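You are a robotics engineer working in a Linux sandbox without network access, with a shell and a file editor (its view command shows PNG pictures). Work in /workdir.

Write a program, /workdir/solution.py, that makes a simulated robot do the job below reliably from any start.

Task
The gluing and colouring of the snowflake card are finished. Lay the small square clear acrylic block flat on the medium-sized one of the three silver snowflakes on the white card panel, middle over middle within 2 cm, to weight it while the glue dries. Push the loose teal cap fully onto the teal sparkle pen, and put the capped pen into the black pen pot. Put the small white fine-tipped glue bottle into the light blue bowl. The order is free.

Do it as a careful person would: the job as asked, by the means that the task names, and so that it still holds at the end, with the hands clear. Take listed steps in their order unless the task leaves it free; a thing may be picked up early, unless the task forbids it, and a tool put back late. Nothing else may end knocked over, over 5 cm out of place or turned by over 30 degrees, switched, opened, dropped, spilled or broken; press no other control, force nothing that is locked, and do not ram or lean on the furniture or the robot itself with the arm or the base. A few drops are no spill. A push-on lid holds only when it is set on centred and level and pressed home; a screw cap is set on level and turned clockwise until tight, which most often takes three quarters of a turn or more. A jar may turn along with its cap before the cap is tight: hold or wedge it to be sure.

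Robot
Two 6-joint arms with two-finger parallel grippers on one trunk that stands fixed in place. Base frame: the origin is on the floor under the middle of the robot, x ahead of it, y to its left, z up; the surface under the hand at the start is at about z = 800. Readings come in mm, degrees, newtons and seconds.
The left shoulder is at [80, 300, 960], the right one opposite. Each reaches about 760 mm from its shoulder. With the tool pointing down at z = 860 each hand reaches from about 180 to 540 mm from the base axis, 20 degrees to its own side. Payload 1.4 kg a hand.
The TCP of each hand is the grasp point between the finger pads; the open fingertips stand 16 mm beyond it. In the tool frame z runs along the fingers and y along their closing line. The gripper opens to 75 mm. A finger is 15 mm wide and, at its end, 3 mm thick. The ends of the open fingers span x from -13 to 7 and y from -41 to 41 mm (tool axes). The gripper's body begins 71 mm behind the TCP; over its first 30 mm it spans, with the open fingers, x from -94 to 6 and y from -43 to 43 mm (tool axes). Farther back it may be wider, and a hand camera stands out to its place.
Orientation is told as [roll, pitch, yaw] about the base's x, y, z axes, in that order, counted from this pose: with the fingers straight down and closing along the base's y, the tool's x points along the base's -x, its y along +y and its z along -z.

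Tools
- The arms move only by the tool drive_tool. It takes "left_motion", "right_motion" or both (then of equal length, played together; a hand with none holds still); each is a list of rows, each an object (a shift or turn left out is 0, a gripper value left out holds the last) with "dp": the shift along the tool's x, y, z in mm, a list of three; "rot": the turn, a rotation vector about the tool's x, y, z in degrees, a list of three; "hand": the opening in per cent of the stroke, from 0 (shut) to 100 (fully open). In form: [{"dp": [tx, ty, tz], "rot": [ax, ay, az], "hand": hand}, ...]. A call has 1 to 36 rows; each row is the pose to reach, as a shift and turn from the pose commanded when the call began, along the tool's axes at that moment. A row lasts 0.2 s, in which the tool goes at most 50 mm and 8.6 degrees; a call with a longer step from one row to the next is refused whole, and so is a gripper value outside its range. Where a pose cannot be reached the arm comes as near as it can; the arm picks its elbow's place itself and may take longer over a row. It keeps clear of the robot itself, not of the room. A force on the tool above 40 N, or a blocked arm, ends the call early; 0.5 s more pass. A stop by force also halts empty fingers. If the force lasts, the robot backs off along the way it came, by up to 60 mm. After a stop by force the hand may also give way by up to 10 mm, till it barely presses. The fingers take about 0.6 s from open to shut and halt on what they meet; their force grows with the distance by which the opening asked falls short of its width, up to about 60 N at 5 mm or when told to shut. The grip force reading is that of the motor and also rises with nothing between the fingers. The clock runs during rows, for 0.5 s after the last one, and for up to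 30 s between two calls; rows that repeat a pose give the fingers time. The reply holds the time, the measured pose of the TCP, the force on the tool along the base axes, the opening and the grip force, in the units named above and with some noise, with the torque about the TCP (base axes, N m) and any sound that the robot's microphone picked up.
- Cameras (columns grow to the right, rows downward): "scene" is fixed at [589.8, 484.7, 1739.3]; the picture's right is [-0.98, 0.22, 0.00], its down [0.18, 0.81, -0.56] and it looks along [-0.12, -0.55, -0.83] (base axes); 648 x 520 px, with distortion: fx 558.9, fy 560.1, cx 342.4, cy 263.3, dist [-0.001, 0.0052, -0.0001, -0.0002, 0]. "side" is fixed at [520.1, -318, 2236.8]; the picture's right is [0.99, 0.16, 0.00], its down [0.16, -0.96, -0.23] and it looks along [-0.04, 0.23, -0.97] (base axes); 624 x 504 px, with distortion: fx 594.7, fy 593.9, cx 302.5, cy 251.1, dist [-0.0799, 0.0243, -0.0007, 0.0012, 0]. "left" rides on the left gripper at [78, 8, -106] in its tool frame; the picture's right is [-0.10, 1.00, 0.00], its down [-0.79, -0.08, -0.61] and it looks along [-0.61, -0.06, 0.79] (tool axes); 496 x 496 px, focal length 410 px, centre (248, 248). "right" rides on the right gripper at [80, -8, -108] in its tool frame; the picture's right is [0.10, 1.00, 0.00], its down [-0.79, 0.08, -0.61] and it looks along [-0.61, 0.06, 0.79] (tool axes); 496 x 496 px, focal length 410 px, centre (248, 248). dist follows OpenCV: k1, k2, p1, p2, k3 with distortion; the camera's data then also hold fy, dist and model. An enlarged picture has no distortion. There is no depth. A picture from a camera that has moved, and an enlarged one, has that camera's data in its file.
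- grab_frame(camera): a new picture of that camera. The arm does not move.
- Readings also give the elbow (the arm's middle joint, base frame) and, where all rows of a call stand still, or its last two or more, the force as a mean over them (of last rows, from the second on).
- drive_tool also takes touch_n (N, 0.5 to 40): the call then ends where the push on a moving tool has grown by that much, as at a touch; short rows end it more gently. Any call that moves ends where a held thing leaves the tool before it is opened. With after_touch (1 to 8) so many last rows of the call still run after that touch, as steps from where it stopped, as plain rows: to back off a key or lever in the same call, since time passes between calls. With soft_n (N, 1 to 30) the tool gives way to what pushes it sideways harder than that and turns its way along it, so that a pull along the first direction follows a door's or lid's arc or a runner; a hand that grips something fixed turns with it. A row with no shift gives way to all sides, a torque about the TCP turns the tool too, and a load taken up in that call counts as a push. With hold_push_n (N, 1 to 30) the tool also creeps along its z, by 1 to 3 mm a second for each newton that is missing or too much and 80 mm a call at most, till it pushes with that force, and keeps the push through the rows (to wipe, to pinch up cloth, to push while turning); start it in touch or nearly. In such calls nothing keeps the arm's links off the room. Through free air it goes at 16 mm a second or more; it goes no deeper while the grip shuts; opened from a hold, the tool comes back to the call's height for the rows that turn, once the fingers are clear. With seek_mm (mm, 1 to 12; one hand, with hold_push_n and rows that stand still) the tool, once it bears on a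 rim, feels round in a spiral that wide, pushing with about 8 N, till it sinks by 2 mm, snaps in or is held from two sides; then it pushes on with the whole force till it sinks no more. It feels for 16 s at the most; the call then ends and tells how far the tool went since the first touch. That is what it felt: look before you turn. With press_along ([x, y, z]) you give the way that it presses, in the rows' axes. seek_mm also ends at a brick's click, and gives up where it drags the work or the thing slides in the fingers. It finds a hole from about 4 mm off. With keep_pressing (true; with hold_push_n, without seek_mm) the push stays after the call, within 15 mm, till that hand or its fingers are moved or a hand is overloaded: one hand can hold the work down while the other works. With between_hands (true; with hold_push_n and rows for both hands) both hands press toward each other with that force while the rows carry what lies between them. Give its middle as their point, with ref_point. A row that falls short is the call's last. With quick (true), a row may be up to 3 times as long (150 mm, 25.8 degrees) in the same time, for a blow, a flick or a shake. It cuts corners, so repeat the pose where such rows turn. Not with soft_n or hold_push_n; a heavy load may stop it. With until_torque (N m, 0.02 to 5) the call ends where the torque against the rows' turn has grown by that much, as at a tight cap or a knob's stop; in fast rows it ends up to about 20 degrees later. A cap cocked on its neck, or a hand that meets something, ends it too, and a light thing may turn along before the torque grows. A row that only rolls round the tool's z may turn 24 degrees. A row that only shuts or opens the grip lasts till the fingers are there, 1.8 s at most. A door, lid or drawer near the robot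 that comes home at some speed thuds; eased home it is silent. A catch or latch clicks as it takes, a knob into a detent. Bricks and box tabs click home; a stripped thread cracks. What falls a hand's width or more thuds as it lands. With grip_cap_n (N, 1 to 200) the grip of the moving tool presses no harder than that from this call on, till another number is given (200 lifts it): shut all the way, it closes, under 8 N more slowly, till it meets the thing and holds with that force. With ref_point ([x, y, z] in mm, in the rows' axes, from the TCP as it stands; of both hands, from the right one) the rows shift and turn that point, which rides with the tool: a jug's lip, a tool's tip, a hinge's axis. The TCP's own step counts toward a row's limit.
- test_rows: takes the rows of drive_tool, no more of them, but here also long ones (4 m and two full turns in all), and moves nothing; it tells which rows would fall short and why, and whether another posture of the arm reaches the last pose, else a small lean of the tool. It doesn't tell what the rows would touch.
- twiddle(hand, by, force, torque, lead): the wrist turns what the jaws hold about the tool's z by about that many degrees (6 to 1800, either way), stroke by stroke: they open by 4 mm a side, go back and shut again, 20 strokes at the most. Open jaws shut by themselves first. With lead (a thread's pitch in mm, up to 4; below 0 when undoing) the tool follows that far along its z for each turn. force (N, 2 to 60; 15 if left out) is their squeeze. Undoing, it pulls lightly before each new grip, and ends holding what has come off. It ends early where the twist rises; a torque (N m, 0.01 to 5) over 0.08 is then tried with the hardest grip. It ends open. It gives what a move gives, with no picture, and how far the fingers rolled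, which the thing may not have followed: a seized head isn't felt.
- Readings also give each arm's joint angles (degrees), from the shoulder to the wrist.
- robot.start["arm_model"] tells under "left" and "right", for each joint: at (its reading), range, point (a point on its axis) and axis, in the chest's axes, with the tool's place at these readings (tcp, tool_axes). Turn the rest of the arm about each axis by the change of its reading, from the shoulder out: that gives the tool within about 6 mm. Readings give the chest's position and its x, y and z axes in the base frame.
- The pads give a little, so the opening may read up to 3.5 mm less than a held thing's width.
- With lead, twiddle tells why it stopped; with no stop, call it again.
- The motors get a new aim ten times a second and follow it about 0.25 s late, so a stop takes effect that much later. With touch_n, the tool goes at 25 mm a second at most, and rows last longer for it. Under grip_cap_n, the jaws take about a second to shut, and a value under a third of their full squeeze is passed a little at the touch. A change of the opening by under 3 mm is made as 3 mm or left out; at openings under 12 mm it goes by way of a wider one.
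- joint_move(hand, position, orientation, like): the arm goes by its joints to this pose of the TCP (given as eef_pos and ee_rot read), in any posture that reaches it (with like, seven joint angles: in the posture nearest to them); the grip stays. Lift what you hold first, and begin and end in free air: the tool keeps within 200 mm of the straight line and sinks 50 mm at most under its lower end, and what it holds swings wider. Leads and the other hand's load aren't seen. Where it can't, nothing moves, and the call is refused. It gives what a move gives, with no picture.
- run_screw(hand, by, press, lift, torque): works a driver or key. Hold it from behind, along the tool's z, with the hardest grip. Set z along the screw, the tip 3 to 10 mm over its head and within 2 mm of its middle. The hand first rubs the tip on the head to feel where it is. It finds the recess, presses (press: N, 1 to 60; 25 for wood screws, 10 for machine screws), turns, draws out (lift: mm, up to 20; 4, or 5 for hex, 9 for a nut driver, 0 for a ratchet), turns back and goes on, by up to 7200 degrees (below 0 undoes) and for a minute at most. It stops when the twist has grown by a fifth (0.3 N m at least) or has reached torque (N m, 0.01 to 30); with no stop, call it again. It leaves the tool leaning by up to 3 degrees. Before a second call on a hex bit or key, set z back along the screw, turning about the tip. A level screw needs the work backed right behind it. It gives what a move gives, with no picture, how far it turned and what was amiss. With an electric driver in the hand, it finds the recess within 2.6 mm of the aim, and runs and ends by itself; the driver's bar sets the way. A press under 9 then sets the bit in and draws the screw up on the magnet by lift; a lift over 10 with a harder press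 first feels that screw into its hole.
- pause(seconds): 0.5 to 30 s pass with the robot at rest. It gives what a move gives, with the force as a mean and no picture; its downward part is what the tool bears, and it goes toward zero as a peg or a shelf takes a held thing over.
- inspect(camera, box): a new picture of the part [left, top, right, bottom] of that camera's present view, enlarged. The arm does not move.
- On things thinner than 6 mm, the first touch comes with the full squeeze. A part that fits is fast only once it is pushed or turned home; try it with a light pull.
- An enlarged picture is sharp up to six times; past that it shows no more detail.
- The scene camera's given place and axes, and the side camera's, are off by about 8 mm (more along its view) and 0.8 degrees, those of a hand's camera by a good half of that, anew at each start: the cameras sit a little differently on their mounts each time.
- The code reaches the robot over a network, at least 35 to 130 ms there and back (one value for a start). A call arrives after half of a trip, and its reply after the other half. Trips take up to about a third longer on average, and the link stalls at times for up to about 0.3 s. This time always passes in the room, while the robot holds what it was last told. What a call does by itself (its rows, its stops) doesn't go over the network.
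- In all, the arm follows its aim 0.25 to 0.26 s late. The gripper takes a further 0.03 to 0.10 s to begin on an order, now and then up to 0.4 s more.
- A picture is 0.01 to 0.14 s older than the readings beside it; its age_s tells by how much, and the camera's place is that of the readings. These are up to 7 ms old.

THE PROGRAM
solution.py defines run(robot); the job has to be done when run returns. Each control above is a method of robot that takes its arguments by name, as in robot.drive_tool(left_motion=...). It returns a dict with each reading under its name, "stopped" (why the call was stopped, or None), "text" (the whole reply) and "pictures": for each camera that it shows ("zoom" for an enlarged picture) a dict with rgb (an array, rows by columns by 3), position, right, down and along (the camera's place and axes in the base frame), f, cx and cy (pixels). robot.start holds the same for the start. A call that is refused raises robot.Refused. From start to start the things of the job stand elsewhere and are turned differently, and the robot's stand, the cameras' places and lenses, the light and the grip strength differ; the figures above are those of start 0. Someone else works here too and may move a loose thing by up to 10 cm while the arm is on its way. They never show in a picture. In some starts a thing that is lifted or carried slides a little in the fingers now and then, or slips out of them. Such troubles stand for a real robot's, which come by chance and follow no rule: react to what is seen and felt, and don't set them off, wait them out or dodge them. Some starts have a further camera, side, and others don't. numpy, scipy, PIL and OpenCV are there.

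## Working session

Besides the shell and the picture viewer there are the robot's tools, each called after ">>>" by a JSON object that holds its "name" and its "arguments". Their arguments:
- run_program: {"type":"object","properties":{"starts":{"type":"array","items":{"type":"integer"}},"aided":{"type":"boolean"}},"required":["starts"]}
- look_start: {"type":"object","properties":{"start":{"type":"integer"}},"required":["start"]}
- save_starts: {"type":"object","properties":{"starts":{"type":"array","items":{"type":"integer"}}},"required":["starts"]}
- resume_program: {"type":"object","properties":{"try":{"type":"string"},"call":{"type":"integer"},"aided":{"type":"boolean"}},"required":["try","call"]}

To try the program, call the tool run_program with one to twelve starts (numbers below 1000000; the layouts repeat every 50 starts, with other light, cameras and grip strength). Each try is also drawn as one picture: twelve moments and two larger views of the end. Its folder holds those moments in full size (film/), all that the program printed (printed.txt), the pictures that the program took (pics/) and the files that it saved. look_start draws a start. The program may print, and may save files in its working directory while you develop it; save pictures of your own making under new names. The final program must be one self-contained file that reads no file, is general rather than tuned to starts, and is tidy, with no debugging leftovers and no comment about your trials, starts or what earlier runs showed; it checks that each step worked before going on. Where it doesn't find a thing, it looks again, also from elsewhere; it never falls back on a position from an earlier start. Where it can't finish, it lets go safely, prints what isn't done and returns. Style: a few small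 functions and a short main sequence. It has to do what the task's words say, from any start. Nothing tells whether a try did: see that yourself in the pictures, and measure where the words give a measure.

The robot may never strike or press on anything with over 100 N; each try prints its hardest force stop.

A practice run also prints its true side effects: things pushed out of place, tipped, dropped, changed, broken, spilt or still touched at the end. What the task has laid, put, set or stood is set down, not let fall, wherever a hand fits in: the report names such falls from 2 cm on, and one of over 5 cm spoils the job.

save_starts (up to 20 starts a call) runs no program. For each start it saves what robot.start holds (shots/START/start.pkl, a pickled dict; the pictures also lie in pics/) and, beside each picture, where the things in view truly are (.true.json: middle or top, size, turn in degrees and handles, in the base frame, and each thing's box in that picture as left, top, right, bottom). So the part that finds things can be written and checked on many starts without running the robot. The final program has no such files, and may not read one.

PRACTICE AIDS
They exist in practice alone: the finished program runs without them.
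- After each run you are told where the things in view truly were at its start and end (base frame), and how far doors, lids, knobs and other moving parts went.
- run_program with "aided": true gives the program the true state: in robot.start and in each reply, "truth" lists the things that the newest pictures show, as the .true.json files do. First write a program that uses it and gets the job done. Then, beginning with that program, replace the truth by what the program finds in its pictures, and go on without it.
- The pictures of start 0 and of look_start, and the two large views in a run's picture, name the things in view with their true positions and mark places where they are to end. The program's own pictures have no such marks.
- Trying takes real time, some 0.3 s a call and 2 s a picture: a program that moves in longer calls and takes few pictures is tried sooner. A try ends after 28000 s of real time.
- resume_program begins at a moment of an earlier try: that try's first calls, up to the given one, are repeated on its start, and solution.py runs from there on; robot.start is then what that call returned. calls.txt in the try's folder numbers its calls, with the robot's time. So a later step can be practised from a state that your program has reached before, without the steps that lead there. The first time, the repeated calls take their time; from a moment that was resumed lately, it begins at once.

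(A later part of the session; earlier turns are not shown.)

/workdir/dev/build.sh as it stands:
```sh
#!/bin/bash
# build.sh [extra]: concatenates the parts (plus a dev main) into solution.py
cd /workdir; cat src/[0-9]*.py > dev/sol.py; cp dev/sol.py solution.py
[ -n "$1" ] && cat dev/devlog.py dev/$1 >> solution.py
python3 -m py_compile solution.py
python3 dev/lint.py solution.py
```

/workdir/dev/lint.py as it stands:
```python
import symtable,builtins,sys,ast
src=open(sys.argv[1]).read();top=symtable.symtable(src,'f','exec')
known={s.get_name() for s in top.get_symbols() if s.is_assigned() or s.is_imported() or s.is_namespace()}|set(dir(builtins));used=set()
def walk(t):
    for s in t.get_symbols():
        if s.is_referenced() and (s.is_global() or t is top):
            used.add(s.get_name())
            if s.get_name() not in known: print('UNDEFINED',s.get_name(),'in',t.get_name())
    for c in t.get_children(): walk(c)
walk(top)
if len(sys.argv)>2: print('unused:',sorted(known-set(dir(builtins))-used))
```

```bash
cd /workdir && ls -d runs/07* runs/08* | wc -l; grep "MOVED marker" runs/0[5-8]*/log.txt | cut -c1-200; echo; for f in runs/084*/log.txt; do grep "pot 13" $f | cut -c1-120; done; echo;  for f in runs/082*/log.txt; do grep "pot 13" $f | cut -c1-120; done
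```

```text
97
runs/050_start34/log.txt:   ~MOVED marker pen [407. 280. 871.] -> [424. 278. 872.] yaw -170.0 tilt 91 between 465s and 475s
runs/050_start34/log.txt:   ~MOVED marker pen [424. 278. 872.] -> [410. 279. 872.] yaw -18.0 tilt 90 between 475s and 482s
runs/050_start84/log.txt:   ~MOVED marker pen [407. 280. 871.] -> [398. 276. 871.] yaw 6.0 tilt 89 between 442s and 451s
runs/050_start84/log.txt:   ~MOVED marker pen [398. 276. 871.] -> [387. 284. 866.] yaw -12.0 tilt 108 between 451s and 459s
runs/051_start34/log.txt:   ~MOVED marker pen [407. 280. 871.] -> [417. 276. 871.] yaw -94.0 tilt 90 between 419s and 428s
runs/051_start84/log.txt:   ~MOVED marker pen [407. 280. 871.] -> [416. 278. 872.] yaw -105.0 tilt 90 between 420s and 430s
runs/060_start139/log.txt:   ~MOVED marker pen [448. 292. 871.] -> [453. 285. 872.] yaw 125.0 tilt 86 between 343s and 352s
runs/062_start139/log.txt:   ~MOVED marker pen [448. 292. 871.] -> [463. 297. 871.] yaw -122.0 tilt 100 between 473s and 482s
runs/072_start225/log.txt:   ~MOVED marker pen [538. 364. 871.] -> [539. 354. 872.] yaw 96.0 tilt 90 between 431s and 442s
runs/073_start227/log.txt:   ~MOVED marker pen [488. 243. 871.] -> [467. 238. 870.] yaw 8.0 tilt 88 between 398s and 426s
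runs/084_start284/log.txt:   ~MOVED marker pen [407. 280. 871.] -> [416. 277. 872.] yaw 162.0 tilt 88 between 422s and 431s

  pot 13 est butt [5.4 2.  8.3] true butt [5.  3.  8.6] mid [ 5.  3. 78.]
  pot 13 est butt [1.3 5.4 4.8] true butt [-0.5  3.8  7.6] mid [ 2.  5. 77.]
  pot 13 est butt [ 5.3 -1.8  8.6] true butt [ 7.  -1.8 11.6] mid [ 7. -3. 81.]
  pot 13 est butt [-5.6  1.9  7.3] true butt [-1.  -3.2 10.6] mid [-1. -2. 80.]
  pot 13 est butt [-0.5  3.7 12.8] true butt [ 0.7  1.8 12.6] mid [-3.  3. 82.]
  pot 13 est butt [-2.7  1.9 11.2] true butt [-4.   2.  13.6] mid [-4.  2. 83.]
  pot 13 est butt [ 2.1 -5.1 10.7] true butt [  4.2 -10.   14.9] mid [  3. -10.  83.]
  pot 13 est butt [ 1.1 -2.7 12.2] true butt [ 3.  -2.8 13.6] mid [ 3. -4. 83.]
  pot 13 est butt [ 1.  -5.5 14.3] true butt [  3.  -11.2  18.9] mid [  3. -10.  87.]
  pot 13 est butt [-2.6  4.2  8.2] true butt [-1.   2.  10.6] mid [-1.  2. 80.]
  pot 13 est butt [-3.3  1.5 10.5] true butt [ 2.2 -4.2 16.6] mid [ 1. -3. 86.]
  pot 13 est butt [-3.6 -0.5 10.2] true butt [-1.8 -7.2 12.6] mid [-3. -6. 82.]

  pot 13 est butt [ 5.3 -1.8  9.8] true butt [ 7.  -7.2 13.9] mid [ 7. -6. 82.]
  pot 13 est butt [3.1 3.9 7. ] true butt [4.  7.2 7.6] mid [ 4.  6. 77.]
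  pot 13 est butt [3.1 3.7 8.6] true butt [ 7.   5.2 11.6] mid [ 7.  4. 81.]
  pot 13 est butt [4.4 2.3 8.5] true butt [ 8.  -1.2 10.6] mid [ 8.  0. 80.]
  pot 13 est butt [-0.6  3.6 12.4] true butt [ 1.2  5.  15.6] mid [ 0.  5. 85.]
  pot 13 est butt [-2.6 -4.7  8.5] true butt [-2.  -5.   9.6] mid [-2. -5. 79.]
  pot 13 est butt [2.8 5.7 7.2] true butt [ 8.2  0.8 13.9] mid [ 7.  2. 82.]
  pot 13 est butt [ 0.6 -2.9 14.9] true butt [-9.  -6.8 16.6] mid [-4. -8. 86.]
  pot 13 est butt [-1.8 -4.6  8.2] true butt [ 1.2 -7.2 12.9] mid [ 0. -6. 81.]
  pot 13 est butt [-1.9  4.3 10.9] true butt [-0.8  1.8 12.6] mid [-2.  3. 82.]
  pot 13 est butt [ 3.9 -4.4  7.7] true butt [ 7.  -7.  10.6] mid [ 7. -7. 80.]
  pot 13 est butt [ 4.8 -3.2  9.8] true butt [ 6.2 -4.   9.6] mid [ 5. -4. 79.]
```

```bash
cd /workdir && cat src/00_head.py src/20_pictures.py src/25_things.py
```

```text
"""Weight the snowflake with the block, cap the teal pen and pot it, put the glue in the bowl.

Lengths are in mm and angles in degrees, in the base frame. A pose is (position, tool axes).
"""
from contextlib import suppress
from dataclasses import dataclass, replace
from functools import lru_cache
from itertools import cycle, islice, product

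import cv2
import numpy as np
from scipy import ndimage, signal
from scipy.optimize import least_squares
from scipy.spatial.distance import cdist
from scipy.spatial.transform import Rotation

X, Y, Z = np.eye(3)
TABLE, MAT, CARD = 800.0, 803.0, 804.0
GRID_PITCH = 25.4
MAT_MIDDLE, MAT_HALF = np.array([47.0, -14.0, 0.0]), np.array([159.0, 216.0])  # from the snowflake
TABLE_EDGE = 424.0  # before the mat's middle


class Trouble(Exception):
    """A step did not work out."""


# ---------------------------------------------------------------- pictures

def camera_pose(picture):
    axes = np.array([picture["right"], picture["down"], picture["along"]], float)
    return np.array(picture["position"], float), Rotation.from_matrix(axes.T).as_matrix()


@dataclass
class View:
    """A picture with its camera's corrected pose and its colour for the grey of the mat."""
    picture: dict
    pose: tuple
    grey: np.ndarray

    def nudged(self, step):
        return View(self.picture, nudge(self.pose, step), self.grey)

    def past_fingers(self):
        """The part of a hand camera's view that the fingers leave free."""
        return View({**self.picture, "rgb": self.picture["rgb"][:200]}, self.pose, self.grey)

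    def project(self, points):
        local = (points - self.pose[0]) @ self.pose[1]
        depth = np.maximum(local[..., 2], 1.0)
        x, y, p = local[..., 0] / depth, local[..., 1] / depth, self.picture
        k1, k2, p1, p2, k3 = p.get("dist", np.zeros(5))
        r2 = x * x + y * y
        gain = 1 + r2 * (k1 + r2 * (k2 + r2 * k3))
        u = x * gain + 2 * p1 * x * y + p2 * (r2 + 2 * x * x)
        v = y * gain + 2 * p2 * x * y + p1 * (r2 + 2 * y * y)
        return np.stack([p["cx"] + p["f"] * u, p["cy"] + p.get("fy", p["f"]) * v], axis=-1)

    def sample(self, points):
        """Log colours, relative to the mat, at a grid of points, and which of them are in view."""
        rgb = self.picture["rgb"]
        pixels = (self.project(points) - 0.5).astype(np.float32)
        seen = ((pixels > 0) & (pixels < np.array(rgb.shape[1::-1]) - 1)).all(axis=-1)
        colour = cv2.remap(np.ascontiguousarray(rgb), pixels[..., 0], pixels[..., 1],
                           cv2.INTER_LINEAR, borderMode=cv2.BORDER_REPLICATE)
        return np.log((colour + 8.0) / (self.grey + 8.0)).astype(np.float32), seen


@dataclass
class Change(View):
    """A view that leaves out whatever an earlier one from the same place shows alike."""
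    earlier: View

    def sample(self, points):
        colour, seen = super().sample(points)
        change = ndimage.gaussian_filter(abs(colour - self.earlier.sample(points)[0]).mean(axis=2), 1.5)
        return colour, seen & ndimage.binary_dilation(change > 0.05, iterations=2)


def patch(middle, half, step, along=X, across=Y):
    """A grid of points in a plane: columns run along the first direction, rows along the second."""
    u, v = (np.arange(-round(h / step), round(h / step) + 1) * step for h in np.broadcast_to(half, 2))
    return middle + u[None, :, None] * along + v[:, None, None] * across


def at_height(point, z):
    return np.array([point[0], point[1], z], float)


def teal(colour):
    return colour[..., 1] - colour[..., 0]


def peak(score):
    return np.unravel_index(np.argmax(score), score.shape)


def averaged(image, kernel):
    return signal.fftconvolve(image, kernel / abs(kernel).sum(), "same")


def find_flake(view, near, half):
    """The medium silver snowflake: untinted spokes all round, out to 25 mm, then bare card."""
    points = patch(at_height(near, CARD), half, 1.0)
    colour, seen = view.sample(points)
    light = np.clip(160 + 50 * colour.mean(axis=2), 0, 255)
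    ink = np.clip((light - cv2.medianBlur(light.astype(np.uint8), 41)) / 50, -0.2, 0.2) * seen
    y, x = np.mgrid[-31:32, -31:32]
    radius = np.hypot(x, y)
    disc, ring = (radius > 9) & (radius < 25), (radius > 27) & (radius < 31)
    star = disc * np.exp(12j * np.arctan2(y, x))
    spokes = np.maximum(abs(averaged(ink, star)), abs(averaged(abs(ink), star)))
    inside, beyond = averaged(abs(ink), disc) + 0.01, averaged(abs(ink), ring)
    tint = averaged(teal(colour), disc) - averaged(teal(colour), ring)
    score = spokes / np.sqrt(inside) * np.clip(1.3 - beyond / inside, 0, 1) * np.clip(1.5 - 30 * tint, 0, 1)
    return points[peak(score)], score.max()


def grid_crossings(view, near):
    """Where the heavy lines of the mat's inch grid seem to cross."""
    points = patch(at_height(near, MAT), 200, 0.5)
    colour, seen = view.sample(points)
    light = colour.mean(axis=2)
    ridges = [ndimage.gaussian_filter(light, sigma, order=order)
              for sigma, order in (((2.0, 9), (2, 0)), ((9, 2.0), (0, 2)))]
    score = np.minimum(*ridges) * ndimage.minimum_filter(seen, 25)
    return points[(score == ndimage.maximum_filter(score, 61)) & (score > 0.001)]


def fit_lattice(points):
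    """The mapping from the points to grid cells that most of them agree with, and those points."""
    best = None, np.zeros(len(points), bool)
    seeds = points[np.argsort(np.linalg.norm(points - np.median(points, axis=0), axis=1))[:20]]
    for seed, pitch in product(seeds, GRID_PITCH * np.array([0.8, 0.9, 1, 1.12, 1.25, 1.4])):
        mapping = np.vstack([np.c_[np.eye(2), -seed] / pitch, Z])
        for reach, slack in ((1.8, 0.2), (2.8, 0.15), (4, 0.1), (6, 0.08), (16, 0.06), (16, 0.04)):
            cells = cv2.perspectiveTransform(points[None], mapping)[0]
            good = (abs(cells - cells.round()).max(axis=1) < slack) & (np.linalg.norm(cells, axis=1) < reach)
            if good.sum() < 6 or min(np.ptp(cells[good].round(), axis=0)) < 1:
                break
            if reach < 4:
                known = np.c_[points[good], np.ones(good.sum())]
                mapping[:2] = np.linalg.lstsq(known, cells[good].round(), rcond=None)[0].T
            else:
                mapping = cv2.findHomography(points[good], cells[good].round())[0]
            if mapping is None:
                break
        else:
            best = max(best, (mapping, good), key=lambda fit: fit[1].sum())
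    return best


def pose_over_mat(view, near):
    """The camera's pose in the axes of the mat's grid, counted from the snowflake, or None."""
    crossings = grid_crossings(view, near)
    mapping, good = fit_lattice(crossings[:, :2]) if len(crossings) else (None, [])
    if sum(good) < 20:
        return None
    cells = cv2.perspectiveTransform(np.vstack([near, crossings[good]])[None, :, :2], mapping)[0]
    marks = at_height(near, MAT) + np.c_[(cells[1:].round() - cells[0]) * GRID_PITCH, np.zeros(sum(good))]
    pixels = view.project(crossings[good])
    fit = least_squares(lambda step: (view.nudged(step).project(marks) - pixels).ravel(),
                        np.zeros(6), loss="soft_l1", f_scale=0.5)
    flake, score = find_flake(view.nudged(fit.x), near, 110)
    return shifted(nudge(view.pose, fit.x), -flake) if score > 0.06 else None


def mat_colour(view, flake):
    colour, seen = view.sample(patch(at_height(flake, MAT), 90, 3.0))
    return np.exp(np.median(colour[seen], axis=0)) * (view.grey + 8) - 8


def fingertip_pixels(pictures):
    """The tips of the open fingers, which alone stay dark in all of a hand camera's pictures."""
    light = np.max([p["rgb"] for p in pictures], axis=(0, 3)).astype(np.float32)
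    tips = []
    for left in (90, 290):
        window = cv2.GaussianBlur(light, (0, 0), 0.8)[160:320, left:left + 120]
        limit = (np.percentile(window[-30:], 15) + np.median(window[:25])) / 2
        labels = ndimage.label(window < limit)[0]
        rows, columns = np.nonzero(labels == np.argmax(np.bincount(labels[-1])[1:]) + 1)
        tips.append([left + columns[rows <= rows.min() + 3].mean() + 0.5, 160 + rows.min()])
    return np.array(tips)


# ---------------------------------------------------------------- the things and how they look

def ramp(value, low, high):
    return np.clip((value - low) / (high - low), 0, 1)


def vivid(colour):
    return ramp(teal(colour), 0.12, 0.32) * ramp(abs(colour[..., 2] - colour[..., 1] + 0.06), 0.28, 0.14)


def vivid_end(colour):
    """The pen's nib or cap is tested apart from its barrel, which looks the same both ways round."""
    return 0.35 + 0.65 * vivid(colour)


def shade(colour):
    """How much darker than most of its surroundings a colour is."""
    light = colour.mean(axis=2)
    return np.percentile(light, 70) - light


def dull(colour):
    return 1 - vivid(colour)


def black(colour):
    return ramp(shade(colour), 0.15, 0.7) * dull(colour)


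def red(colour):
    return ramp(-teal(colour), 0.4, 0.8)


def white(colour):
    neutral = ramp(abs(colour[..., 0] - colour[..., 2] - 0.02), 0.26, 0.1) * ramp(teal(colour), 0.15, 0.05)
    return neutral * ramp(colour.mean(axis=2), -0.9, -0.6)


def pale_blue(colour):
    return ramp(abs(teal(colour) - 0.19), 0.18, 0.06)


def clear(colour):
    return ramp(teal(colour), 0.2, 0.1) * ramp(colour.mean(axis=2), -1.2, -0.9)


def any_colour(colour):
    return np.ones(colour.shape[:2])


def rod(*rings):
    """Points of a round body along x, from (x, radius) pairs."""
    return np.array([x * X + np.roll(radius * level(a), 1) for x, radius in rings for a in range(0, 360, 15)])


def post(*rings):
    """The same, along z."""
    return np.roll(rod(*rings), -1, axis=1)


def slab(half, *heights):
    return np.array(list(product((-half, half), (-half, half), heights)), float)


@dataclass(eq=False)
class Shape:
    """Convex parts, each with a test of its colour, round an origin so high over the table."""
    name: str
    height: float
    parts: list
    turns: range  # the headings in which it looks different
    enough: float  # the score from which it counts as seen
    squeeze: float = 30  # newtons

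    def points(self):
        return np.vstack([points for points, _ in self.parts])

    def width(self):
        return np.ptp(self.points()[:, 1])


PEN_BUTT, PEN_SHOULDER, PEN_TIP, CAP_HALF, PEN_WIDTH = -70.0, 36.5, 70.0, 20.0, 11.0
BARREL = [(rod((PEN_BUTT, 5.3), (-54, 5.5)), black), (rod((-54, 5.5), (20.5, 5.5)), vivid),
          (rod((20.5, 5.5), (35.5, 5.5)), black)]
NIB = [(rod((35.5, 5.5), (PEN_SHOULDER, 5.5)), vivid), (rod((PEN_SHOULDER, 3.3), (53, 3.1), (PEN_TIP, 0.2)), vivid_end)]
SLEEVE = rod((-CAP_HALF, 4.5), (1.5 - CAP_HALF, 5.3), (CAP_HALF, 5.3))  # its mouth is toward +x
PEN = Shape("pen", 5.5, BARREL + NIB, range(0, 360, 5), 0.3)
PEN_POINT = Shape("pen", 5.5, [(rod((-5, 5.5), (20.5, 5.5)), vivid), BARREL[2], *NIB], PEN.turns, 0.15)
CAPPED_PEN = Shape("pen", 5.5, BARREL + [((PEN_SHOULDER + CAP_HALF) * X - SLEEVE, vivid_end)], range(0, 360, 5), 0.3)
CAP = Shape("cap", 5.3, [(SLEEVE, vivid), (rod((CAP_HALF, 3.7)), any_colour)], range(0, 360, 12), 0.3, 35)
MOUTH = Shape("cap", 5.3, [(rod((CAP_HALF - 0.1, 5.3)), vivid), CAP.parts[1]], range(1), 0.2)
STANDING_CAP = Shape("cap", CAP_HALF, [(SLEEVE @ turn(Y * 90).T, vivid)], range(1), 0.3, 35)
BOTTLE = Shape("glue bottle", 12, [(rod((-27, 12), (20, 12), (27, 7)), white), (rod((27, 9), (41, 9)), white),
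                                   (rod((41, 3.5), (60, 0.8)), any_colour)], range(0, 360, 10), 0.2, 12)
ON_EDGE = slab(23.6, -5, 5) @ turn(Y * 90)
BLOCK = Shape("block", 5, [(slab(23.6, -5, 5), clear), (slab(23.6, 5), clear)], range(0, 90, 6), 0.2)
STANDING_BLOCK = Shape("block", 23.6, [(ON_EDGE, clear), (ON_EDGE[ON_EDGE[:, 2] > 0], clear)], range(0, 180, 6), 0.2)
BOWL = Shape("bowl", 41, [(post((-41, 24), (-30, 39), (-16, 49), (0, 53)), any_colour),
                          (post((0, 53)), pale_blue)], range(1), 0.2)
POT = Shape("pen pot", 98, [(post((-98, 40), (0, 40)), black), (post((-98, 40), (-93, 40)), black),
                            (post((0, 40)), any_colour)], range(1), 0.1)
MARKER = Shape("marker", 138, [(post((-6, 9), (0, 9)), red), (post((0, 9)), red)], range(1), 0.04)
POSTURES = {CAP.name: (STANDING_CAP, CAP), BLOCK.name: (BLOCK, STANDING_BLOCK)}


@dataclass(eq=False)
class Sighting:
    shape: Shape
    pose: tuple
    score: float = 0.0

    def posts(self):
        """Upright cylinders (x, y, radius, top) that cover it."""
        if self.shape is POT:
            return np.array([[*self.pose[0][:2], 48, TABLE + 178]])
        points = self.shape.points()
        radius, top = points[:, 1].max(), self.pose[0][2] + points[:, 2].max()
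        if self.shape is BLOCK:
            middles, radius = slab(16, 0) * [1, 1, 0], 10
            middles = np.vstack([middles, middles * X, middles * Y])
        else:
            middles = np.linspace(points[:, 0].min() + radius, points[:, 0].max() - radius, 12)[:, None] * X
        return np.array([[x, y, radius, top] for x, y, _ in placed(self.pose, middles)])


def edge_field(image):
    """Each pixel's edge direction, as the cosine and sine of twice its angle, faded where it is weak."""
    dx, dy = (ndimage.gaussian_filter(image, (1.1, 1.1, 0), order=order) for order in ((0, 1, 0), (1, 0, 0)))
    field = np.dstack([(dx * dx - dy * dy).sum(axis=2), (2 * dx * dy).sum(axis=2)])
    return field / ((dx * dx + dy * dy).sum(axis=2, keepdims=True) + 0.035**2)


def silhouettes(shape, pose, eye, plane):
    """The parts' outlines, as cast from the eye on the plane through the pose, the farthest first."""
    outlines = []
    for points, test in shape.parts:
        rays = placed(pose, points) - eye
        cast = eye + rays * ((pose[0] - eye) @ plane[2] / (rays @ plane[2]))[:, None] - pose[0]
        outlines.append((np.linalg.norm(rays.mean(axis=0)), cast @ plane[:2].T, test))
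    return [outline[1:] for outline in sorted(outlines, key=lambda outline: -outline[0])]


def drawn(outlines, reach, step):
    """A picture of the outlines with one channel for each."""
    labels = np.zeros(2 * (2 * reach[::-1] + 1), np.uint8)
    for label, (points, _) in enumerate(outlines, 1):
        corners = np.rint(16 * (2 * (points / step + reach) + 0.5)).astype(np.int32)
        cv2.fillConvexPoly(labels, cv2.convexHull(corners), label, shift=4)
    return np.dstack([cv2.resize(np.float32(labels == label), None, fx=0.5, fy=0.5, interpolation=cv2.INTER_AREA)
                      for label in range(1, len(outlines) + 1)])


def match(view, shape, guess, half, step, turns, normal=Z, count=1):
    """The best fits of a shape's edges and colours, shifted from the guess within a plane and turned in it."""
    across = unit(np.cross(normal, guess[1][:, 0]))
    plane = np.array([np.cross(across, normal), across, normal])
    options = [turn(normal * angle) @ guess[1] for angle in turns]
    outlines = [silhouettes(shape, (guess[0], axes), view.pose[0], plane) for axes in options]
    reach = np.max([abs(points).max(axis=0) for parts in outlines for points, _ in parts], axis=0)
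    reach = (np.minimum(reach, 400) / step).astype(int) + 5
    places = patch(guess[0], half, step, *plane[:2])
    colour, seen = view.sample(patch(guess[0], (reach + np.array(places.shape[1::-1]) // 2) * step, step, *plane[:2]))
    edges = edge_field(colour) * seen[..., None]
    likeness = {test: np.float32(np.where(seen, test(colour), 0.9)) for _, test in shape.parts}
    scores, drawn_edges = [], []
    for parts in outlines:
        drawing = drawn(parts, reach, step)
        lines = edge_field(0.3 * drawing)
        score = cv2.matchTemplate(edges, lines / np.linalg.norm(lines, axis=2).sum(), cv2.TM_CCORR)
        for test, image in likeness.items():
            area = drawing[..., [test is own for _, own in parts]].sum(axis=2)
            if area.sum() > 1:
                score *= cv2.matchTemplate(image, area / area.sum(), cv2.TM_CCORR)
        scores.append(score)
        drawn_edges.append(lines)
    best, which, found = np.max(scores, axis=0), np.argmax(scores, axis=0), []
    for _ in range(count):
        at = peak(best)
        whole = evenness(edges[at[0]:, at[1]:], drawn_edges[which[at]])
        found.append(Sighting(shape, (places[at], options[which[at]]), best[at] * whole))
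        best[np.linalg.norm(places - places[at], axis=2) < 30] = 0
    return found


def evenness(edges, lines):
    """Near 1 if all four quarters of the drawn lines are seen alike, near 0 if one is missing."""
    weight = np.linalg.norm(lines, axis=2)
    agreement = (edges[:len(lines), :lines.shape[1]] * lines).sum(axis=2)
    (row, column), (rows, columns) = ndimage.center_of_mass(weight), np.indices(weight.shape)
    quarter = (2 * (rows > row) + (columns > column)).ravel()
    shares = np.bincount(quarter, agreement.ravel()) / (np.bincount(quarter, weight.ravel()) + 1e-3)
    return np.sqrt(np.clip(shares.min() / max(shares.mean(), 1e-3), 0.05, 1))


def on_table(shape, point, heading=0.0):
    return at_height(point, TABLE + shape.height), turn(Z * heading)


def refine(view, sighting):
    turns = np.arange(-7, 8) if len(sighting.shape.turns) > 1 else [0]
    closer = match(view, sighting.shape, sighting.pose, 14, 1.0, turns)[0]
    final = match(view, closer.shape, closer.pose, 3, 0.5, np.multiply(turns, 0.25))[0]
    return Sighting(closer.shape, final.pose, closer.score)


def in_the_air(shape):
    """The shape with tests of its colours that hold against any background."""
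    tests = {black: dull, vivid_end: vivid}
    return replace(shape, parts=[(points, tests.get(test, test)) for points, test in shape.parts])


def triangulate(views, pose, *shapes):
    """The pose of a pen or cap in the air, fitted in turn to the views that show it well, and their scores.

    There is one shape for all the views or one for each.
    """
    for half, step, angle in ((14, 0.7, 2.5), (7, 0.45, 1.0), (7, 0.35, 0.3)):
        scores = []
        for view, shape in zip(views, cycle(shapes)):
            turns = angle * np.arange(-4, 5) if len(shape.turns) > 1 else [0]
            found = match(view, in_the_air(shape), pose, half, step, turns, unit(view.pose[0] - pose[0]))[0]
            pose = found.pose if found.score > 0.22 else pose
            scores.append(found.score)
    return pose, scores
```

```bash
cd /workdir && dev/build.sh && wc -l solution.py && awk 'length>120' solution.py; python3 dev/lint.py solution.py x; grep -n -i "truth\|open(\|pickle\|LOG(\|import \|print(\|sleep\|trial\|start [0-9]\|debug\|TODO" solution.py; cp solution.py dev/final_candidate_1.py; python3 -m pyflakes solution.py 2>&1 | head; grep -n "#" solution.py | cut -c1-160
```

```text
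1682 solution.py
unused: ['run']
5:from contextlib import suppress
6:from dataclasses import dataclass, replace
7:from functools import lru_cache
8:from itertools import cycle, islice, product
10:import cv2
11:import numpy as np
12:from scipy import ndimage, signal
13:from scipy.optimize import least_squares
14:from scipy.spatial.distance import cdist
15:from scipy.spatial.transform import Rotation
177:        return np.log((colour + 8.0) / (self.grey + 8.0)).astype(np.float32), seen
1134:    then, now = (edge_field(np.log(view.picture["rgb"] + 8.0, dtype=np.float32)) for view in views)
1664:            print(f"Setback: {trouble}.")
1682:    print(f"Not done: {'; '.join(undone)}." if undone else "Done.")
python3.13: No module named pyflakes
20:MAT_MIDDLE, MAT_HALF = np.array([47.0, -14.0, 0.0]), np.array([159.0, 216.0])  # from the snowflake
21:TABLE_EDGE = 424.0  # before the mat's middle
28:# ---------------------------------------------------------------- geometry
37:JOINT_STIFFNESS = np.array([80, 80, 80, 10, 10, 10])  # N m per radian
138:# ---------------------------------------------------------------- pictures
297:# ---------------------------------------------------------------- the things and how they look
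367:    turns: range  # the headings in which it looks different
368:    enough: float  # the score from which it counts as seen
369:    squeeze: float = 30  # newtons
382:SLEEVE = rod((-CAP_HALF, 4.5), (1.5 - CAP_HALF, 5.3), (CAP_HALF, 5.3))  # its mouth is toward +x
523:# ---------------------------------------------------------------- the arms
527:PADS = np.array([-3.0, 0.0, 10.0])  # where the fingers pinch a thin thing
530:EMPTY_WAITS = [(290, 340, 1090, 0), (140, 520, 1090, 70)]  # x, y, z and heading of the left hand
574:        self.errors = np.zeros(24)  # joint offsets, sag, the offsets of tool and camera, and a shift
576:        self.held = None  # what it holds, with its pose in tool axes
577:        self.as_gripped = None  # its camera's view of that before the lift
806:# ---------------------------------------------------------------- calibration
881:# ---------------------------------------------------------------- finding things
898:        self.doubted = []  # sightings on which a grasp has failed
899:        self.regrips = 0  # how often the block was laid down to be taken anew
901:        self.pot_tries = 0  # how often the pen was held over the pot
902:        self.pen = PEN  # CAPPED_PEN once the cap has snapped on
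1037:# ---------------------------------------------------------------- picking up and setting down
1045:    along: float  # from the thing's origin to the fingertips, along the hand's heading
1047:    height: float = 1.5  # of the hand's lowest point over what the thing lies on
1053:            ground += 4  # so that the fingers do not pinch a snowflake under it
1215:# ---------------------------------------------------------------- the glue
1246:# ---------------------------------------------------------------- the block
1332:# ---------------------------------------------------------------- the pen and its cap
1640:# ---------------------------------------------------------------- the whole job
```

```bash
cd /workdir
md5sum solution.py dev/final_candidate_1.py
```

```text
1a175c804017d61a1a1bed991623ea5b  solution.py
1a175c804017d61a1a1bed991623ea5b  dev/final_candidate_1.py
```

>>> {"name": "run_program", "arguments": {"starts": [286,287,288,289,301,302,304,305,306,307]}}

```text
start 286: the program ran to its end; ended at 429 s after 292 calls; force stops 0; side effects: none; picture: runs/085_start286/film.png
truly, at the start (base frame, mm): small acrylic block middle [511.0, -67.0, 805.0], turned -3.0 degrees; medium silver snowflake middle [727.0, 3.0, 804.0], turned -88.0 degrees; teal sparkle pen middle [495.0, 99.0, 806.0], turned -90.0 degrees; pen pot middle [459.0, 303.0, 849.0], turned 176.0 degrees; fine-tip glue bottle middle [575.0, -120.0, 812.0], turned -90.0 degrees; blue sorting bowl middle [413.0, -255.0, 821.0], turned 165.0 degrees; pen middle [431.0, 306.0, 875.0], turned -2.0 degrees; pencil middle [441.0, 276.0, 889.0], turned 57.0 degrees; pen middle [445.0, 328.0, 875.0], turned -64.0 degrees; pen middle [471.0, 277.0, 875.0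], turned 112.0 degrees; marker pen middle [475.0, 300.0, 871.0], turned -77.0 degrees; pencil middle [476.0, 330.0, 889.0], turned -122.0 degrees; silver sparkle pen middle [664.0, -368.0, 806.0], turned 95.0 degrees; glue nozzle middle [615.0, -120.0, 812.0], turned -90.0 degrees; teal pen cap middle [560.0, 130.0, 820.0], turned -90.0 degrees; silver pen cap middle [669.0, -424.0, 806.0], turned 95.0 degrees
truly, at the end (base frame, mm): small acrylic block middle [721.0, 6.0, 809.0], turned -24.0 degrees; medium silver snowflake middle [727.0, 3.0, 804.0], turned -88.0 degrees; teal sparkle pen middle [458.0, 308.0, 873.0], turned -67.0 degrees; pen pot middle [459.0, 303.0, 849.0], turned 176.0 degrees; fine-tip glue bottle middle [417.0, -253.0, 828.0], turned -40.0 degrees; blue sorting bowl middle [413.0, -255.0, 821.0], turned 165.0 degrees; teal pen cap middle [458.0, 308.0, 929.0], turned -103.0 degrees; pen middle [431.0, 306.0, 875.0], turned -2.0 degrees; pencil middle [441.0, 276.0, 889.0], turned 57.0 degrees; pen middle [445.0, 328.0, 875.0], turned -64.0 degrees; pencil middle [476.0, 330.0, 889.0], turned -122.0 degrees; pen middle [471.0, 277.0, 875.0], turned 112.0 degrees; marker pen middle [475.0, 300.0, 871.0], turned -77.0 degrees; glue nozzle middle [441.0, -224.0, 841.0], turned -40.0 degrees
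Done.

start 287: the program ran to its end; ended at 463 s after 337 calls; force stops 0; side effects: none; picture: runs/085_start287/film.png
truly, at the start (base frame, mm): small acrylic block middle [465.0, -12.0, 805.0], turned 15.0 degrees; medium silver snowflake middle [727.0, 3.0, 804.0], turned -88.0 degrees; teal sparkle pen middle [495.0, 99.0, 806.0], turned -90.0 degrees; pen pot middle [430.0, 299.0, 849.0], turned -129.0 degrees; fine-tip glue bottle middle [575.0, -120.0, 812.0], turned -90.0 degrees; blue sorting bowl middle [459.0, -268.0, 821.0], turned 54.0 degrees; pen middle [401.0, 302.0, 875.0], turned -9.0 degrees; pen middle [412.0, 278.0, 875.0], turned 53.0 degrees; pencil middle [418.0, 329.0, 889.0], turned -67.0 degrees; marker pen middle [442.0, 311.0, 871.0], turned -22.0 degrees; pencil middle [442.0, 269.0, 889.0], turned 112.0 degrees; pen middle [458.0, 294.0, 875.0], turned 167.0 degrees; silver sparkle pen middle [664.0, -368.0, 806.0], turned 95.0 degrees; glue nozzle middle [615.0, -120.0, 812.0], turned -90.0 degrees; silver pen cap middle [669.0, -424.0, 806.0], turned 95.0 degrees; teal pen cap middle [560.0, 130.0, 820.0], turned -90.0 degrees
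truly, at the end (base frame, mm): small acrylic block middle [725.0, 3.0, 809.0], turned 25.0 degrees; medium silver snowflake middle [727.0, 3.0, 804.0], turned -88.0 degrees; teal sparkle pen middle [426.0, 294.0, 873.0], turned 1.0 degrees; pen pot middle [430.0, 299.0, 849.0], turned -129.0 degrees; fine-tip glue bottle middle [464.0, -270.0, 828.0], turned -89.0 degrees; blue sorting bowl middle [459.0, -268.0, 821.0], turned 54.0 degrees; teal pen cap middle [426.0, 294.0, 929.0], turned -73.0 degrees; pencil middle [418.0, 329.0, 889.0], turned -67.0 degrees; pen middle [401.0, 302.0, 874.0], turned -9.0 degrees; pen middle [412.0, 278.0, 875.0], turned 53.0 degrees; pencil middle [442.0, 269.0, 889.0], turned 112.0 degrees; marker pen middle [442.0, 311.0, 871.0], turned -22.0 degrees; pen middle [458.0, 294.0, 875.0], turned 167.0 degrees; glue nozzle middle [502.0, -269.0, 841.0], turned -89.0 degrees
Setback: the cap does not snap on.
Done.

start 288: the program ran to its end; ended at 475 s after 333 calls; force stops 0; side effects: none; picture: runs/085_start288/film.png
truly, at the start (base frame, mm): small acrylic block middle [475.0, 40.0, 805.0], turned -114.0 degrees; medium silver snowflake middle [727.0, 103.0, 804.0], turned -88.0 degrees; teal sparkle pen middle [495.0, 199.0, 806.0], turned -90.0 degrees; pen pot middle [513.0, 330.0, 849.0], turned -7.0 degrees; fine-tip glue bottle middle [575.0, -20.0, 812.0], turned -90.0 degrees; blue sorting bowl middle [494.0, -270.0, 821.0], turned -168.0 degrees; pencil middle [494.0, 304.0, 889.0], turned 55.0 degrees; marker pen middle [497.0, 334.0, 871.0], turned 100.0 degrees; pen middle [503.0, 356.0, 875.0], turned -71.0 degrees; pen middle [525.0, 304.0, 875.0], turned 113.0 degrees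; pencil middle [532.0, 356.0, 889.0], turned -126.0 degrees; pen middle [541.0, 326.0, 875.0], turned 175.0 degrees; teal pen cap middle [560.0, 230.0, 820.0], turned -90.0 degrees; silver sparkle pen middle [664.0, -268.0, 806.0], turned 95.0 degrees; silver pen cap middle [669.0, -324.0, 806.0], turned 95.0 degrees; medium snowflake die middle [645.0, -425.0, 800.0], turned -90.0 degrees
truly, at the end (base frame, mm): small acrylic block middle [726.0, 102.0, 809.0], turned -106.0 degrees; medium silver snowflake middle [727.0, 103.0, 804.0], turned -88.0 degrees; teal sparkle pen middle [518.0, 326.0, 873.0], turned -27.0 degrees; pen pot middle [513.0, 330.0, 849.0], turned -7.0 degrees; fine-tip glue bottle middle [498.0, -271.0, 828.0], turned -90.0 degrees; blue sorting bowl middle [494.0, -270.0, 821.0], turned -168.0 degrees; teal pen cap middle [518.0, 326.0, 929.0], turned -152.0 degrees; pencil middle [494.0, 304.0, 889.0], turned 55.0 degrees; pen middle [503.0, 356.0, 875.0], turned -71.0 degrees; marker pen middle [497.0, 334.0, 871.0], turned 100.0 degrees; pencil middle [532.0, 356.0, 889.0], turned -126.0 degrees; pen middle [525.0, 304.0, 875.0], turned 113.0 degrees; pen middle [541.0, 326.0, 875.0], turned 175.0 degrees; glue nozzle middle [536.0, -271.0, 841.0], turned -90.0 degrees
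Setback: the pen had to be moved first.
Done.

start 289: the program ran to its end; ended at 404 s after 268 calls; force stops 0; side effects: none; picture: runs/085_start289/film.png
truly, at the start (base frame, mm): small acrylic block middle [440.0, 69.0, 805.0], turned -3.0 degrees; medium silver snowflake middle [627.0, 53.0, 804.0], turned -88.0 degrees; teal sparkle pen middle [395.0, 149.0, 806.0], turned -90.0 degrees; pen pot middle [437.0, 305.0, 849.0], turned 138.0 degrees; fine-tip glue bottle middle [475.0, -70.0, 812.0], turned -90.0 degrees; blue sorting bowl middle [324.0, -199.0, 821.0], turned -143.0 degrees; pencil middle [467.0, 315.0, 889.0], turned -160.0 degrees; marker pen middle [448.0, 292.0, 871.0], turned -115.0 degrees; pen middle [442.0, 333.0, 875.0], turned -102.0 degrees; pen middle [430.0, 278.0, 875.0], turned 74.0 degrees; pen middle [417.0, 324.0, 875.0], turned -40.0 degrees; large acrylic block middle [555.0, 325.0, 806.0], turned -82.0 degrees; pencil middle [407.0, 295.0, 889.0], turned 19.0 degrees; teal pen cap middle [460.0, 180.0, 820.0], turned -90.0 degrees; cream note card middle [655.0, 325.0, 800.0], turned -87.0 degrees; white background card middle [570.0, 450.0, 800.0], turned -94.0 degrees
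truly, at the end (base frame, mm): small acrylic block middle [630.0, 51.0, 809.0], turned -23.0 degrees; medium silver snowflake middle [627.0, 53.0, 804.0], turned -88.0 degrees; teal sparkle pen middle [438.0, 306.0, 873.0], turned -38.0 degrees; pen pot middle [437.0, 305.0, 849.0], turned 138.0 degrees; fine-tip glue bottle middle [323.0, -200.0, 827.0], turned -13.0 degrees; blue sorting bowl middle [324.0, -199.0, 821.0], turned -143.0 degrees; teal pen cap middle [438.0, 306.0, 929.0], turned -155.0 degrees; pencil middle [407.0, 295.0, 889.0], turned 19.0 degrees; pen middle [417.0, 324.0, 875.0], turned -40.0 degrees; pen middle [442.0, 333.0, 875.0], turned -102.0 degrees; pen middle [430.0, 278.0, 875.0], turned 74.0 degrees; pencil middle [467.0, 315.0, 889.0], turned -160.0 degrees; marker pen middle [448.0, 292.0, 871.0], turned -115.0 degrees; glue nozzle middle [330.0, -162.0, 839.0], turned -13.0 degrees; large acrylic block middle [555.0, 325.0, 806.0], turned -82.0 degrees; silver sparkle pen middle [564.0, -318.0, 806.0], turned 95.0 degrees
Done.

start 301: the program ran to its end; ended at 431 s after 303 calls; force stops 0; side effects: none; picture: runs/085_start301/film.png
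truly, at the start (base frame, mm): small acrylic block middle [462.0, -12.0, 805.0], turned 119.0 degrees; medium silver snowflake middle [627.0, 53.0, 804.0], turned -88.0 degrees; teal sparkle pen middle [395.0, 149.0, 806.0], turned -90.0 degrees; pen pot middle [455.0, 393.0, 849.0], turned -88.0 degrees; fine-tip glue bottle middle [475.0, -70.0, 812.0], turned -90.0 degrees; blue sorting bowl middle [311.0, -175.0, 821.0], turned -164.0 degrees; pen middle [431.0, 377.0, 875.0], turned 32.0 degrees; pencil middle [427.0, 407.0, 889.0], turned -26.0 degrees; pen middle [455.0, 365.0, 875.0], turned 94.0 degrees; silver sparkle pen middle [564.0, -318.0, 806.0], turned 95.0 degrees; marker pen middle [456.0, 410.0, 871.0], turned 19.0 degrees; pencil middle [483.0, 378.0, 889.0], turned 153.0 degrees; pen middle [479.0, 407.0, 875.0], turned -152.0 degrees; silver pen cap middle [569.0, -374.0, 806.0], turned 95.0 degrees; teal pen cap middle [460.0, 180.0, 820.0], turned -90.0 degrees; gold sparkle pen middle [601.0, -322.0, 806.0], turned 98.0 degrees
truly, at the end (base frame, mm): small acrylic block middle [628.0, 52.0, 809.0], turned 157.0 degrees; medium silver snowflake middle [627.0, 53.0, 804.0], turned -88.0 degrees; teal sparkle pen middle [458.0, 386.0, 873.0], turned 8.0 degrees; pen pot middle [455.0, 393.0, 849.0], turned -88.0 degrees; fine-tip glue bottle middle [309.0, -176.0, 827.0], turned -2.0 degrees; blue sorting bowl middle [311.0, -175.0, 821.0], turned -164.0 degrees; teal pen cap middle [458.0, 386.0, 929.0], turned -2.0 degrees; pencil middle [427.0, 407.0, 889.0], turned -26.0 degrees; pen middle [431.0, 377.0, 874.0], turned 32.0 degrees; pen middle [455.0, 365.0, 875.0], turned 96.0 degrees; pencil middle [483.0, 378.0, 889.0],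 turned 153.0 degrees; marker pen middle [456.0, 410.0, 871.0], turned 19.0 degrees; pen middle [479.0, 407.0, 875.0], turned -152.0 degrees; glue nozzle middle [308.0, -138.0, 838.0], turned -2.0 degrees; large acrylic block middle [555.0, 325.0, 806.0], turned -82.0 degrees; silver sparkle pen middle [564.0, -318.0, 806.0], turned 95.0 degrees
Setback: the left hand misses the block.
Done.

start 302: the program ran to its end; ended at 409 s after 289 calls; force stops 0; side effects: none; picture: runs/085_start302/film.png
truly, at the start (base frame, mm): small acrylic block middle [472.0, -49.0, 805.0], turned 103.0 degrees; medium silver snowflake middle [727.0, 3.0, 804.0], turned -88.0 degrees; teal sparkle pen middle [495.0, 99.0, 806.0], turned -90.0 degrees; pen pot middle [505.0, 321.0, 849.0], turned -76.0 degrees; fine-tip glue bottle middle [575.0, -120.0, 812.0], turned -90.0 degrees; blue sorting bowl middle [576.0, -382.0, 821.0], turned 98.0 degrees; pencil middle [474.0, 329.0, 889.0], turned -14.0 degrees; pen middle [485.0, 300.0, 875.0], turned 44.0 degrees; marker pen middle [503.0, 338.0, 871.0], turned 30.0 degrees; pen middle [511.0, 294.0, 875.0], turned 106.0 degrees; pen middle [526.0, 340.0, 875.0], turned -140.0 degrees; pencil middle [536.0, 312.0, 889.0], turned 165.0 degrees; silver sparkle pen middle [664.0, -368.0, 806.0], turned 95.0 degrees; glue nozzle middle [615.0, -120.0, 812.0], turned -90.0 degrees; silver pen cap middle [669.0, -424.0, 806.0], turned 95.0 degrees; teal pen cap middle [560.0, 130.0, 820.0], turned -90.0 degrees
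truly, at the end (base frame, mm): small acrylic block middle [725.0, 2.0, 809.0], turned 113.0 degrees; medium silver snowflake middle [727.0, 3.0, 804.0], turned -88.0 degrees; teal sparkle pen middle [508.0, 313.0, 873.0], turned -8.0 degrees; pen pot middle [505.0, 321.0, 849.0], turned -76.0 degrees; fine-tip glue bottle middle [577.0, -383.0, 827.0], turned -90.0 degrees; blue sorting bowl middle [576.0, -382.0, 821.0], turned 98.0 degrees; pencil middle [474.0, 329.0, 889.0], turned -14.0 degrees; teal pen cap middle [508.0, 313.0, 929.0], turned -44.0 degrees; pen middle [485.0, 300.0, 875.0], turned 44.0 degrees; marker pen middle [503.0, 338.0, 871.0], turned 31.0 degrees; pen middle [511.0, 294.0, 875.0], turned 106.0 degrees; pen middle [526.0, 340.0, 875.0], turned -140.0 degrees; pencil middle [536.0, 312.0, 889.0], turned 165.0 degrees; glue nozzle middle [615.0, -384.0, 839.0], turned -90.0 degrees
Done.

start 304: the program ran to its end; ended at 447 s after 288 calls; force stops 0; side effects: none; picture: runs/085_start304/film.png
truly, at the start (base frame, mm): small acrylic block middle [459.0, -67.0, 805.0], turned 144.0 degrees; medium silver snowflake middle [677.0, -47.0, 804.0], turned -88.0 degrees; teal sparkle pen middle [445.0, 49.0, 806.0], turned -90.0 degrees; pen pot middle [396.0, 241.0, 849.0], turned -92.0 degrees; fine-tip glue bottle middle [525.0, -170.0, 812.0], turned -90.0 degrees; blue sorting bowl middle [413.0, -270.0, 821.0], turned -154.0 degrees; pen middle [421.0, 253.0, 875.0], turned -156.0 degrees; marker pen middle [399.0, 257.0, 871.0], turned 14.0 degrees; pencil middle [423.0, 224.0, 889.0], turned 149.0 degrees; pen middle [394.0, 213.0, 875.0], turned 90.0 degrees; pencil middle [369.0, 258.0, 889.0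], turned -30.0 degrees; pen middle [371.0, 227.0, 875.0], turned 28.0 degrees; white background card middle [620.0, 350.0, 800.0], turned -94.0 degrees; large acrylic block middle [605.0, 225.0, 806.0], turned -82.0 degrees; glue nozzle middle [565.0, -170.0, 812.0], turned -90.0 degrees; teal pen cap middle [510.0, 80.0, 820.0], turned -90.0 degrees
truly, at the end (base frame, mm): small acrylic block middle [680.0, -46.0, 809.0], turned -157.0 degrees; medium silver snowflake middle [677.0, -47.0, 804.0], turned -88.0 degrees; teal sparkle pen middle [399.0, 235.0, 873.0], turned -81.0 degrees; pen pot middle [396.0, 241.0, 849.0], turned -92.0 degrees; fine-tip glue bottle middle [414.0, -271.0, 827.0], turned -39.0 degrees; blue sorting bowl middle [413.0, -270.0, 821.0], turned -154.0 degrees; teal pen cap middle [399.0, 235.0, 929.0], turned -115.0 degrees; pencil middle [369.0, 258.0, 889.0], turned -30.0 degrees; pen middle [371.0, 227.0, 875.0], turned 28.0 degrees; marker pen middle [399.0, 257.0, 871.0], turned 14.0 degrees; pen middle [421.0, 253.0, 875.0], turned -156.0 degrees; pencil middle [423.0, 224.0, 889.0], turned 149.0 degrees; pen middle [394.0, 213.0, 875.0], turned 90.0 degrees; glue nozzle middle [438.0, -241.0, 839.0], turned -39.0 degrees; silver sparkle pen middle [614.0, -418.0, 806.0], turned 95.0 degrees; large acrylic block middle [605.0, 225.0, 806.0], turned -82.0 degrees
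Done.

start 305: the program ran to its end; ended at 415 s after 281 calls; force stops 0; side effects: none; picture: runs/085_start305/film.png
truly, at the start (base frame, mm): small acrylic block middle [505.0, -4.0, 805.0], turned 43.0 degrees; medium silver snowflake middle [727.0, 53.0, 804.0], turned -88.0 degrees; teal sparkle pen middle [495.0, 149.0, 806.0], turned -90.0 degrees; pen pot middle [445.0, 312.0, 849.0], turned 27.0 degrees; fine-tip glue bottle middle [575.0, -70.0, 812.0], turned -90.0 degrees; blue sorting bowl middle [451.0, -131.0, 821.0], turned -5.0 degrees; pen middle [422.0, 328.0, 875.0], turned -37.0 degrees; marker pen middle [429.0, 307.0, 871.0], turned 133.0 degrees; pencil middle [444.0, 280.0, 889.0], turned 89.0 degrees; pencil middle [447.0, 344.0, 889.0], turned -92.0 degrees; pen middle [470.0, 297.0, 875.0], turned 147.0 degrees; pen middle [471.0, 324.0, 875.0], turned -151.0 degrees; silver sparkle pen middle [664.0, -318.0, 806.0], turned 95.0 degrees; teal pen cap middle [560.0, 180.0, 820.0], turned -90.0 degrees; silver pen cap middle [669.0, -374.0, 806.0], turned 95.0 degrees; gold sparkle pen middle [701.0, -322.0, 806.0], turned 98.0 degrees
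truly, at the end (base frame, mm): small acrylic block middle [727.0, 52.0, 809.0], turned 70.0 degrees; medium silver snowflake middle [727.0, 53.0, 804.0], turned -88.0 degrees; teal sparkle pen middle [448.0, 313.0, 873.0], turned 7.0 degrees; pen pot middle [445.0, 312.0, 849.0], turned 27.0 degrees; fine-tip glue bottle middle [455.0, -132.0, 828.0], turned -90.0 degrees; blue sorting bowl middle [451.0, -131.0, 821.0], turned -5.0 degrees; teal pen cap middle [448.0, 313.0, 929.0], turned -91.0 degrees; pen middle [422.0, 328.0, 875.0], turned -37.0 degrees; pencil middle [447.0, 344.0, 889.0], turned -92.0 degrees; pencil middle [444.0, 280.0, 889.0], turned 89.0 degrees; marker pen middle [429.0, 307.0, 871.0], turned 133.0 degrees; pen middle [471.0, 324.0, 875.0], turned -151.0 degrees; pen middle [470.0, 297.0, 875.0], turned 147.0 degrees; glue nozzle middle [493.0, -132.0, 841.0], turned -90.0 degrees
Done.

start 306: the program ran to its end; ended at 449 s after 309 calls; force stops 0; side effects: none; picture: runs/085_start306/film.png
truly, at the start (base frame, mm): small acrylic block middle [410.0, 17.0, 805.0], turned -105.0 degrees; medium silver snowflake middle [677.0, 53.0, 804.0], turned -88.0 degrees; teal sparkle pen middle [445.0, 149.0, 806.0], turned -90.0 degrees; pen pot middle [485.0, 399.0, 849.0], turned 38.0 degrees; fine-tip glue bottle middle [525.0, -70.0, 812.0], turned -90.0 degrees; blue sorting bowl middle [457.0, -246.0, 821.0], turned -7.0 degrees; pen middle [459.0, 410.0, 875.0], turned -26.0 degrees; marker pen middle [471.0, 391.0, 871.0], turned 144.0 degrees; pencil middle [490.0, 367.0, 889.0], turned 100.0 degrees; pencil middle [480.0, 431.0, 889.0], turned -81.0 degrees; pen middle [512.0, 389.0, 875.0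], turned 158.0 degrees; silver sparkle pen middle [614.0, -318.0, 806.0], turned 95.0 degrees; pen middle [508.0, 415.0, 875.0], turned -140.0 degrees; teal pen cap middle [510.0, 180.0, 820.0], turned -90.0 degrees; silver pen cap middle [619.0, -374.0, 806.0], turned 95.0 degrees; gold sparkle pen middle [651.0, -322.0, 806.0], turned 98.0 degrees
truly, at the end (base frame, mm): small acrylic block middle [677.0, 53.0, 809.0], turned -22.0 degrees; medium silver snowflake middle [677.0, 53.0, 804.0], turned -88.0 degrees; teal sparkle pen middle [489.0, 402.0, 873.0], turned 9.0 degrees; pen pot middle [485.0, 399.0, 849.0], turned 38.0 degrees; fine-tip glue bottle middle [459.0, -247.0, 828.0], turned -91.0 degrees; blue sorting bowl middle [457.0, -246.0, 821.0], turned -7.0 degrees; teal pen cap middle [489.0, 402.0, 929.0], turned -19.0 degrees; pen middle [459.0, 410.0, 875.0], turned -26.0 degrees; pencil middle [490.0, 367.0, 889.0], turned 100.0 degrees; pencil middle [480.0, 431.0, 889.0], turned -81.0 degrees; marker pen middle [471.0, 391.0, 871.0], turned 144.0 degrees; pen middle [512.0, 389.0, 875.0], turned 158.0 degrees; pen middle [508.0, 415.0, 875.0], turned -140.0 degrees; glue nozzle middle [497.0, -248.0, 840.0], turned -91.0 degrees; large acrylic block middle [605.0, 325.0, 806.0], turned -82.0 degrees; silver sparkle pen middle [614.0, -318.0, 806.0], turned 95.0 degrees
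Setback: the left hand misses the block.
Done.

start 307: the program ran to its end; ended at 431 s after 287 calls; force stops 0; side effects: none; picture: runs/085_start307/film.png
truly, at the start (base frame, mm): small acrylic block middle [555.0, 7.0, 805.0], turned -149.0 degrees; medium silver snowflake middle [727.0, 53.0, 804.0], turned -88.0 degrees; teal sparkle pen middle [495.0, 149.0, 806.0], turned -90.0 degrees; pen pot middle [447.0, 400.0, 849.0], turned 48.0 degrees; fine-tip glue bottle middle [575.0, -70.0, 812.0], turned -90.0 degrees; blue sorting bowl middle [410.0, -198.0, 821.0], turned 97.0 degrees; pen middle [420.0, 406.0, 875.0], turned -16.0 degrees; marker pen middle [434.0, 389.0, 871.0], turned 155.0 degrees; pencil middle [458.0, 370.0, 889.0], turned 110.0 degrees; pencil middle [437.0, 430.0, 889.0], turned -71.0 degrees; pen middle [475.0, 395.0, 875.0], turned 168.0 degrees; pen middle [466.0, 420.0, 875.0], turned -130.0 degrees; silver sparkle pen middle [664.0, -318.0, 806.0], turned 95.0 degrees; teal pen cap middle [560.0, 180.0, 820.0], turned -90.0 degrees; silver pen cap middle [669.0, -374.0, 806.0], turned 95.0 degrees; gold sparkle pen middle [701.0, -322.0, 806.0], turned 98.0 degrees
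truly, at the end (base frame, mm): small acrylic block middle [724.0, 53.0, 809.0], turned -110.0 degrees; medium silver snowflake middle [727.0, 53.0, 804.0], turned -88.0 degrees; teal sparkle pen middle [452.0, 402.0, 873.0], turned 23.0 degrees; pen pot middle [447.0, 400.0, 849.0], turned 48.0 degrees; fine-tip glue bottle middle [410.0, -198.0, 828.0], turned -35.0 degrees; blue sorting bowl middle [410.0, -198.0, 821.0], turned 97.0 degrees; teal pen cap middle [452.0, 402.0, 929.0], turned -23.0 degrees; pen middle [420.0, 406.0, 875.0], turned -16.0 degrees; pencil middle [458.0, 370.0, 889.0], turned 110.0 degrees; pencil middle [437.0, 430.0, 889.0], turned -71.0 degrees; marker pen middle [434.0, 389.0, 871.0], turned 155.0 degrees; pen middle [475.0, 395.0, 875.0], turned 168.0 degrees; pen middle [466.0, 420.0, 875.0], turned -130.0 degrees; glue nozzle middle [429.0, -165.0, 839.0], turned -35.0 degrees
Done.
```

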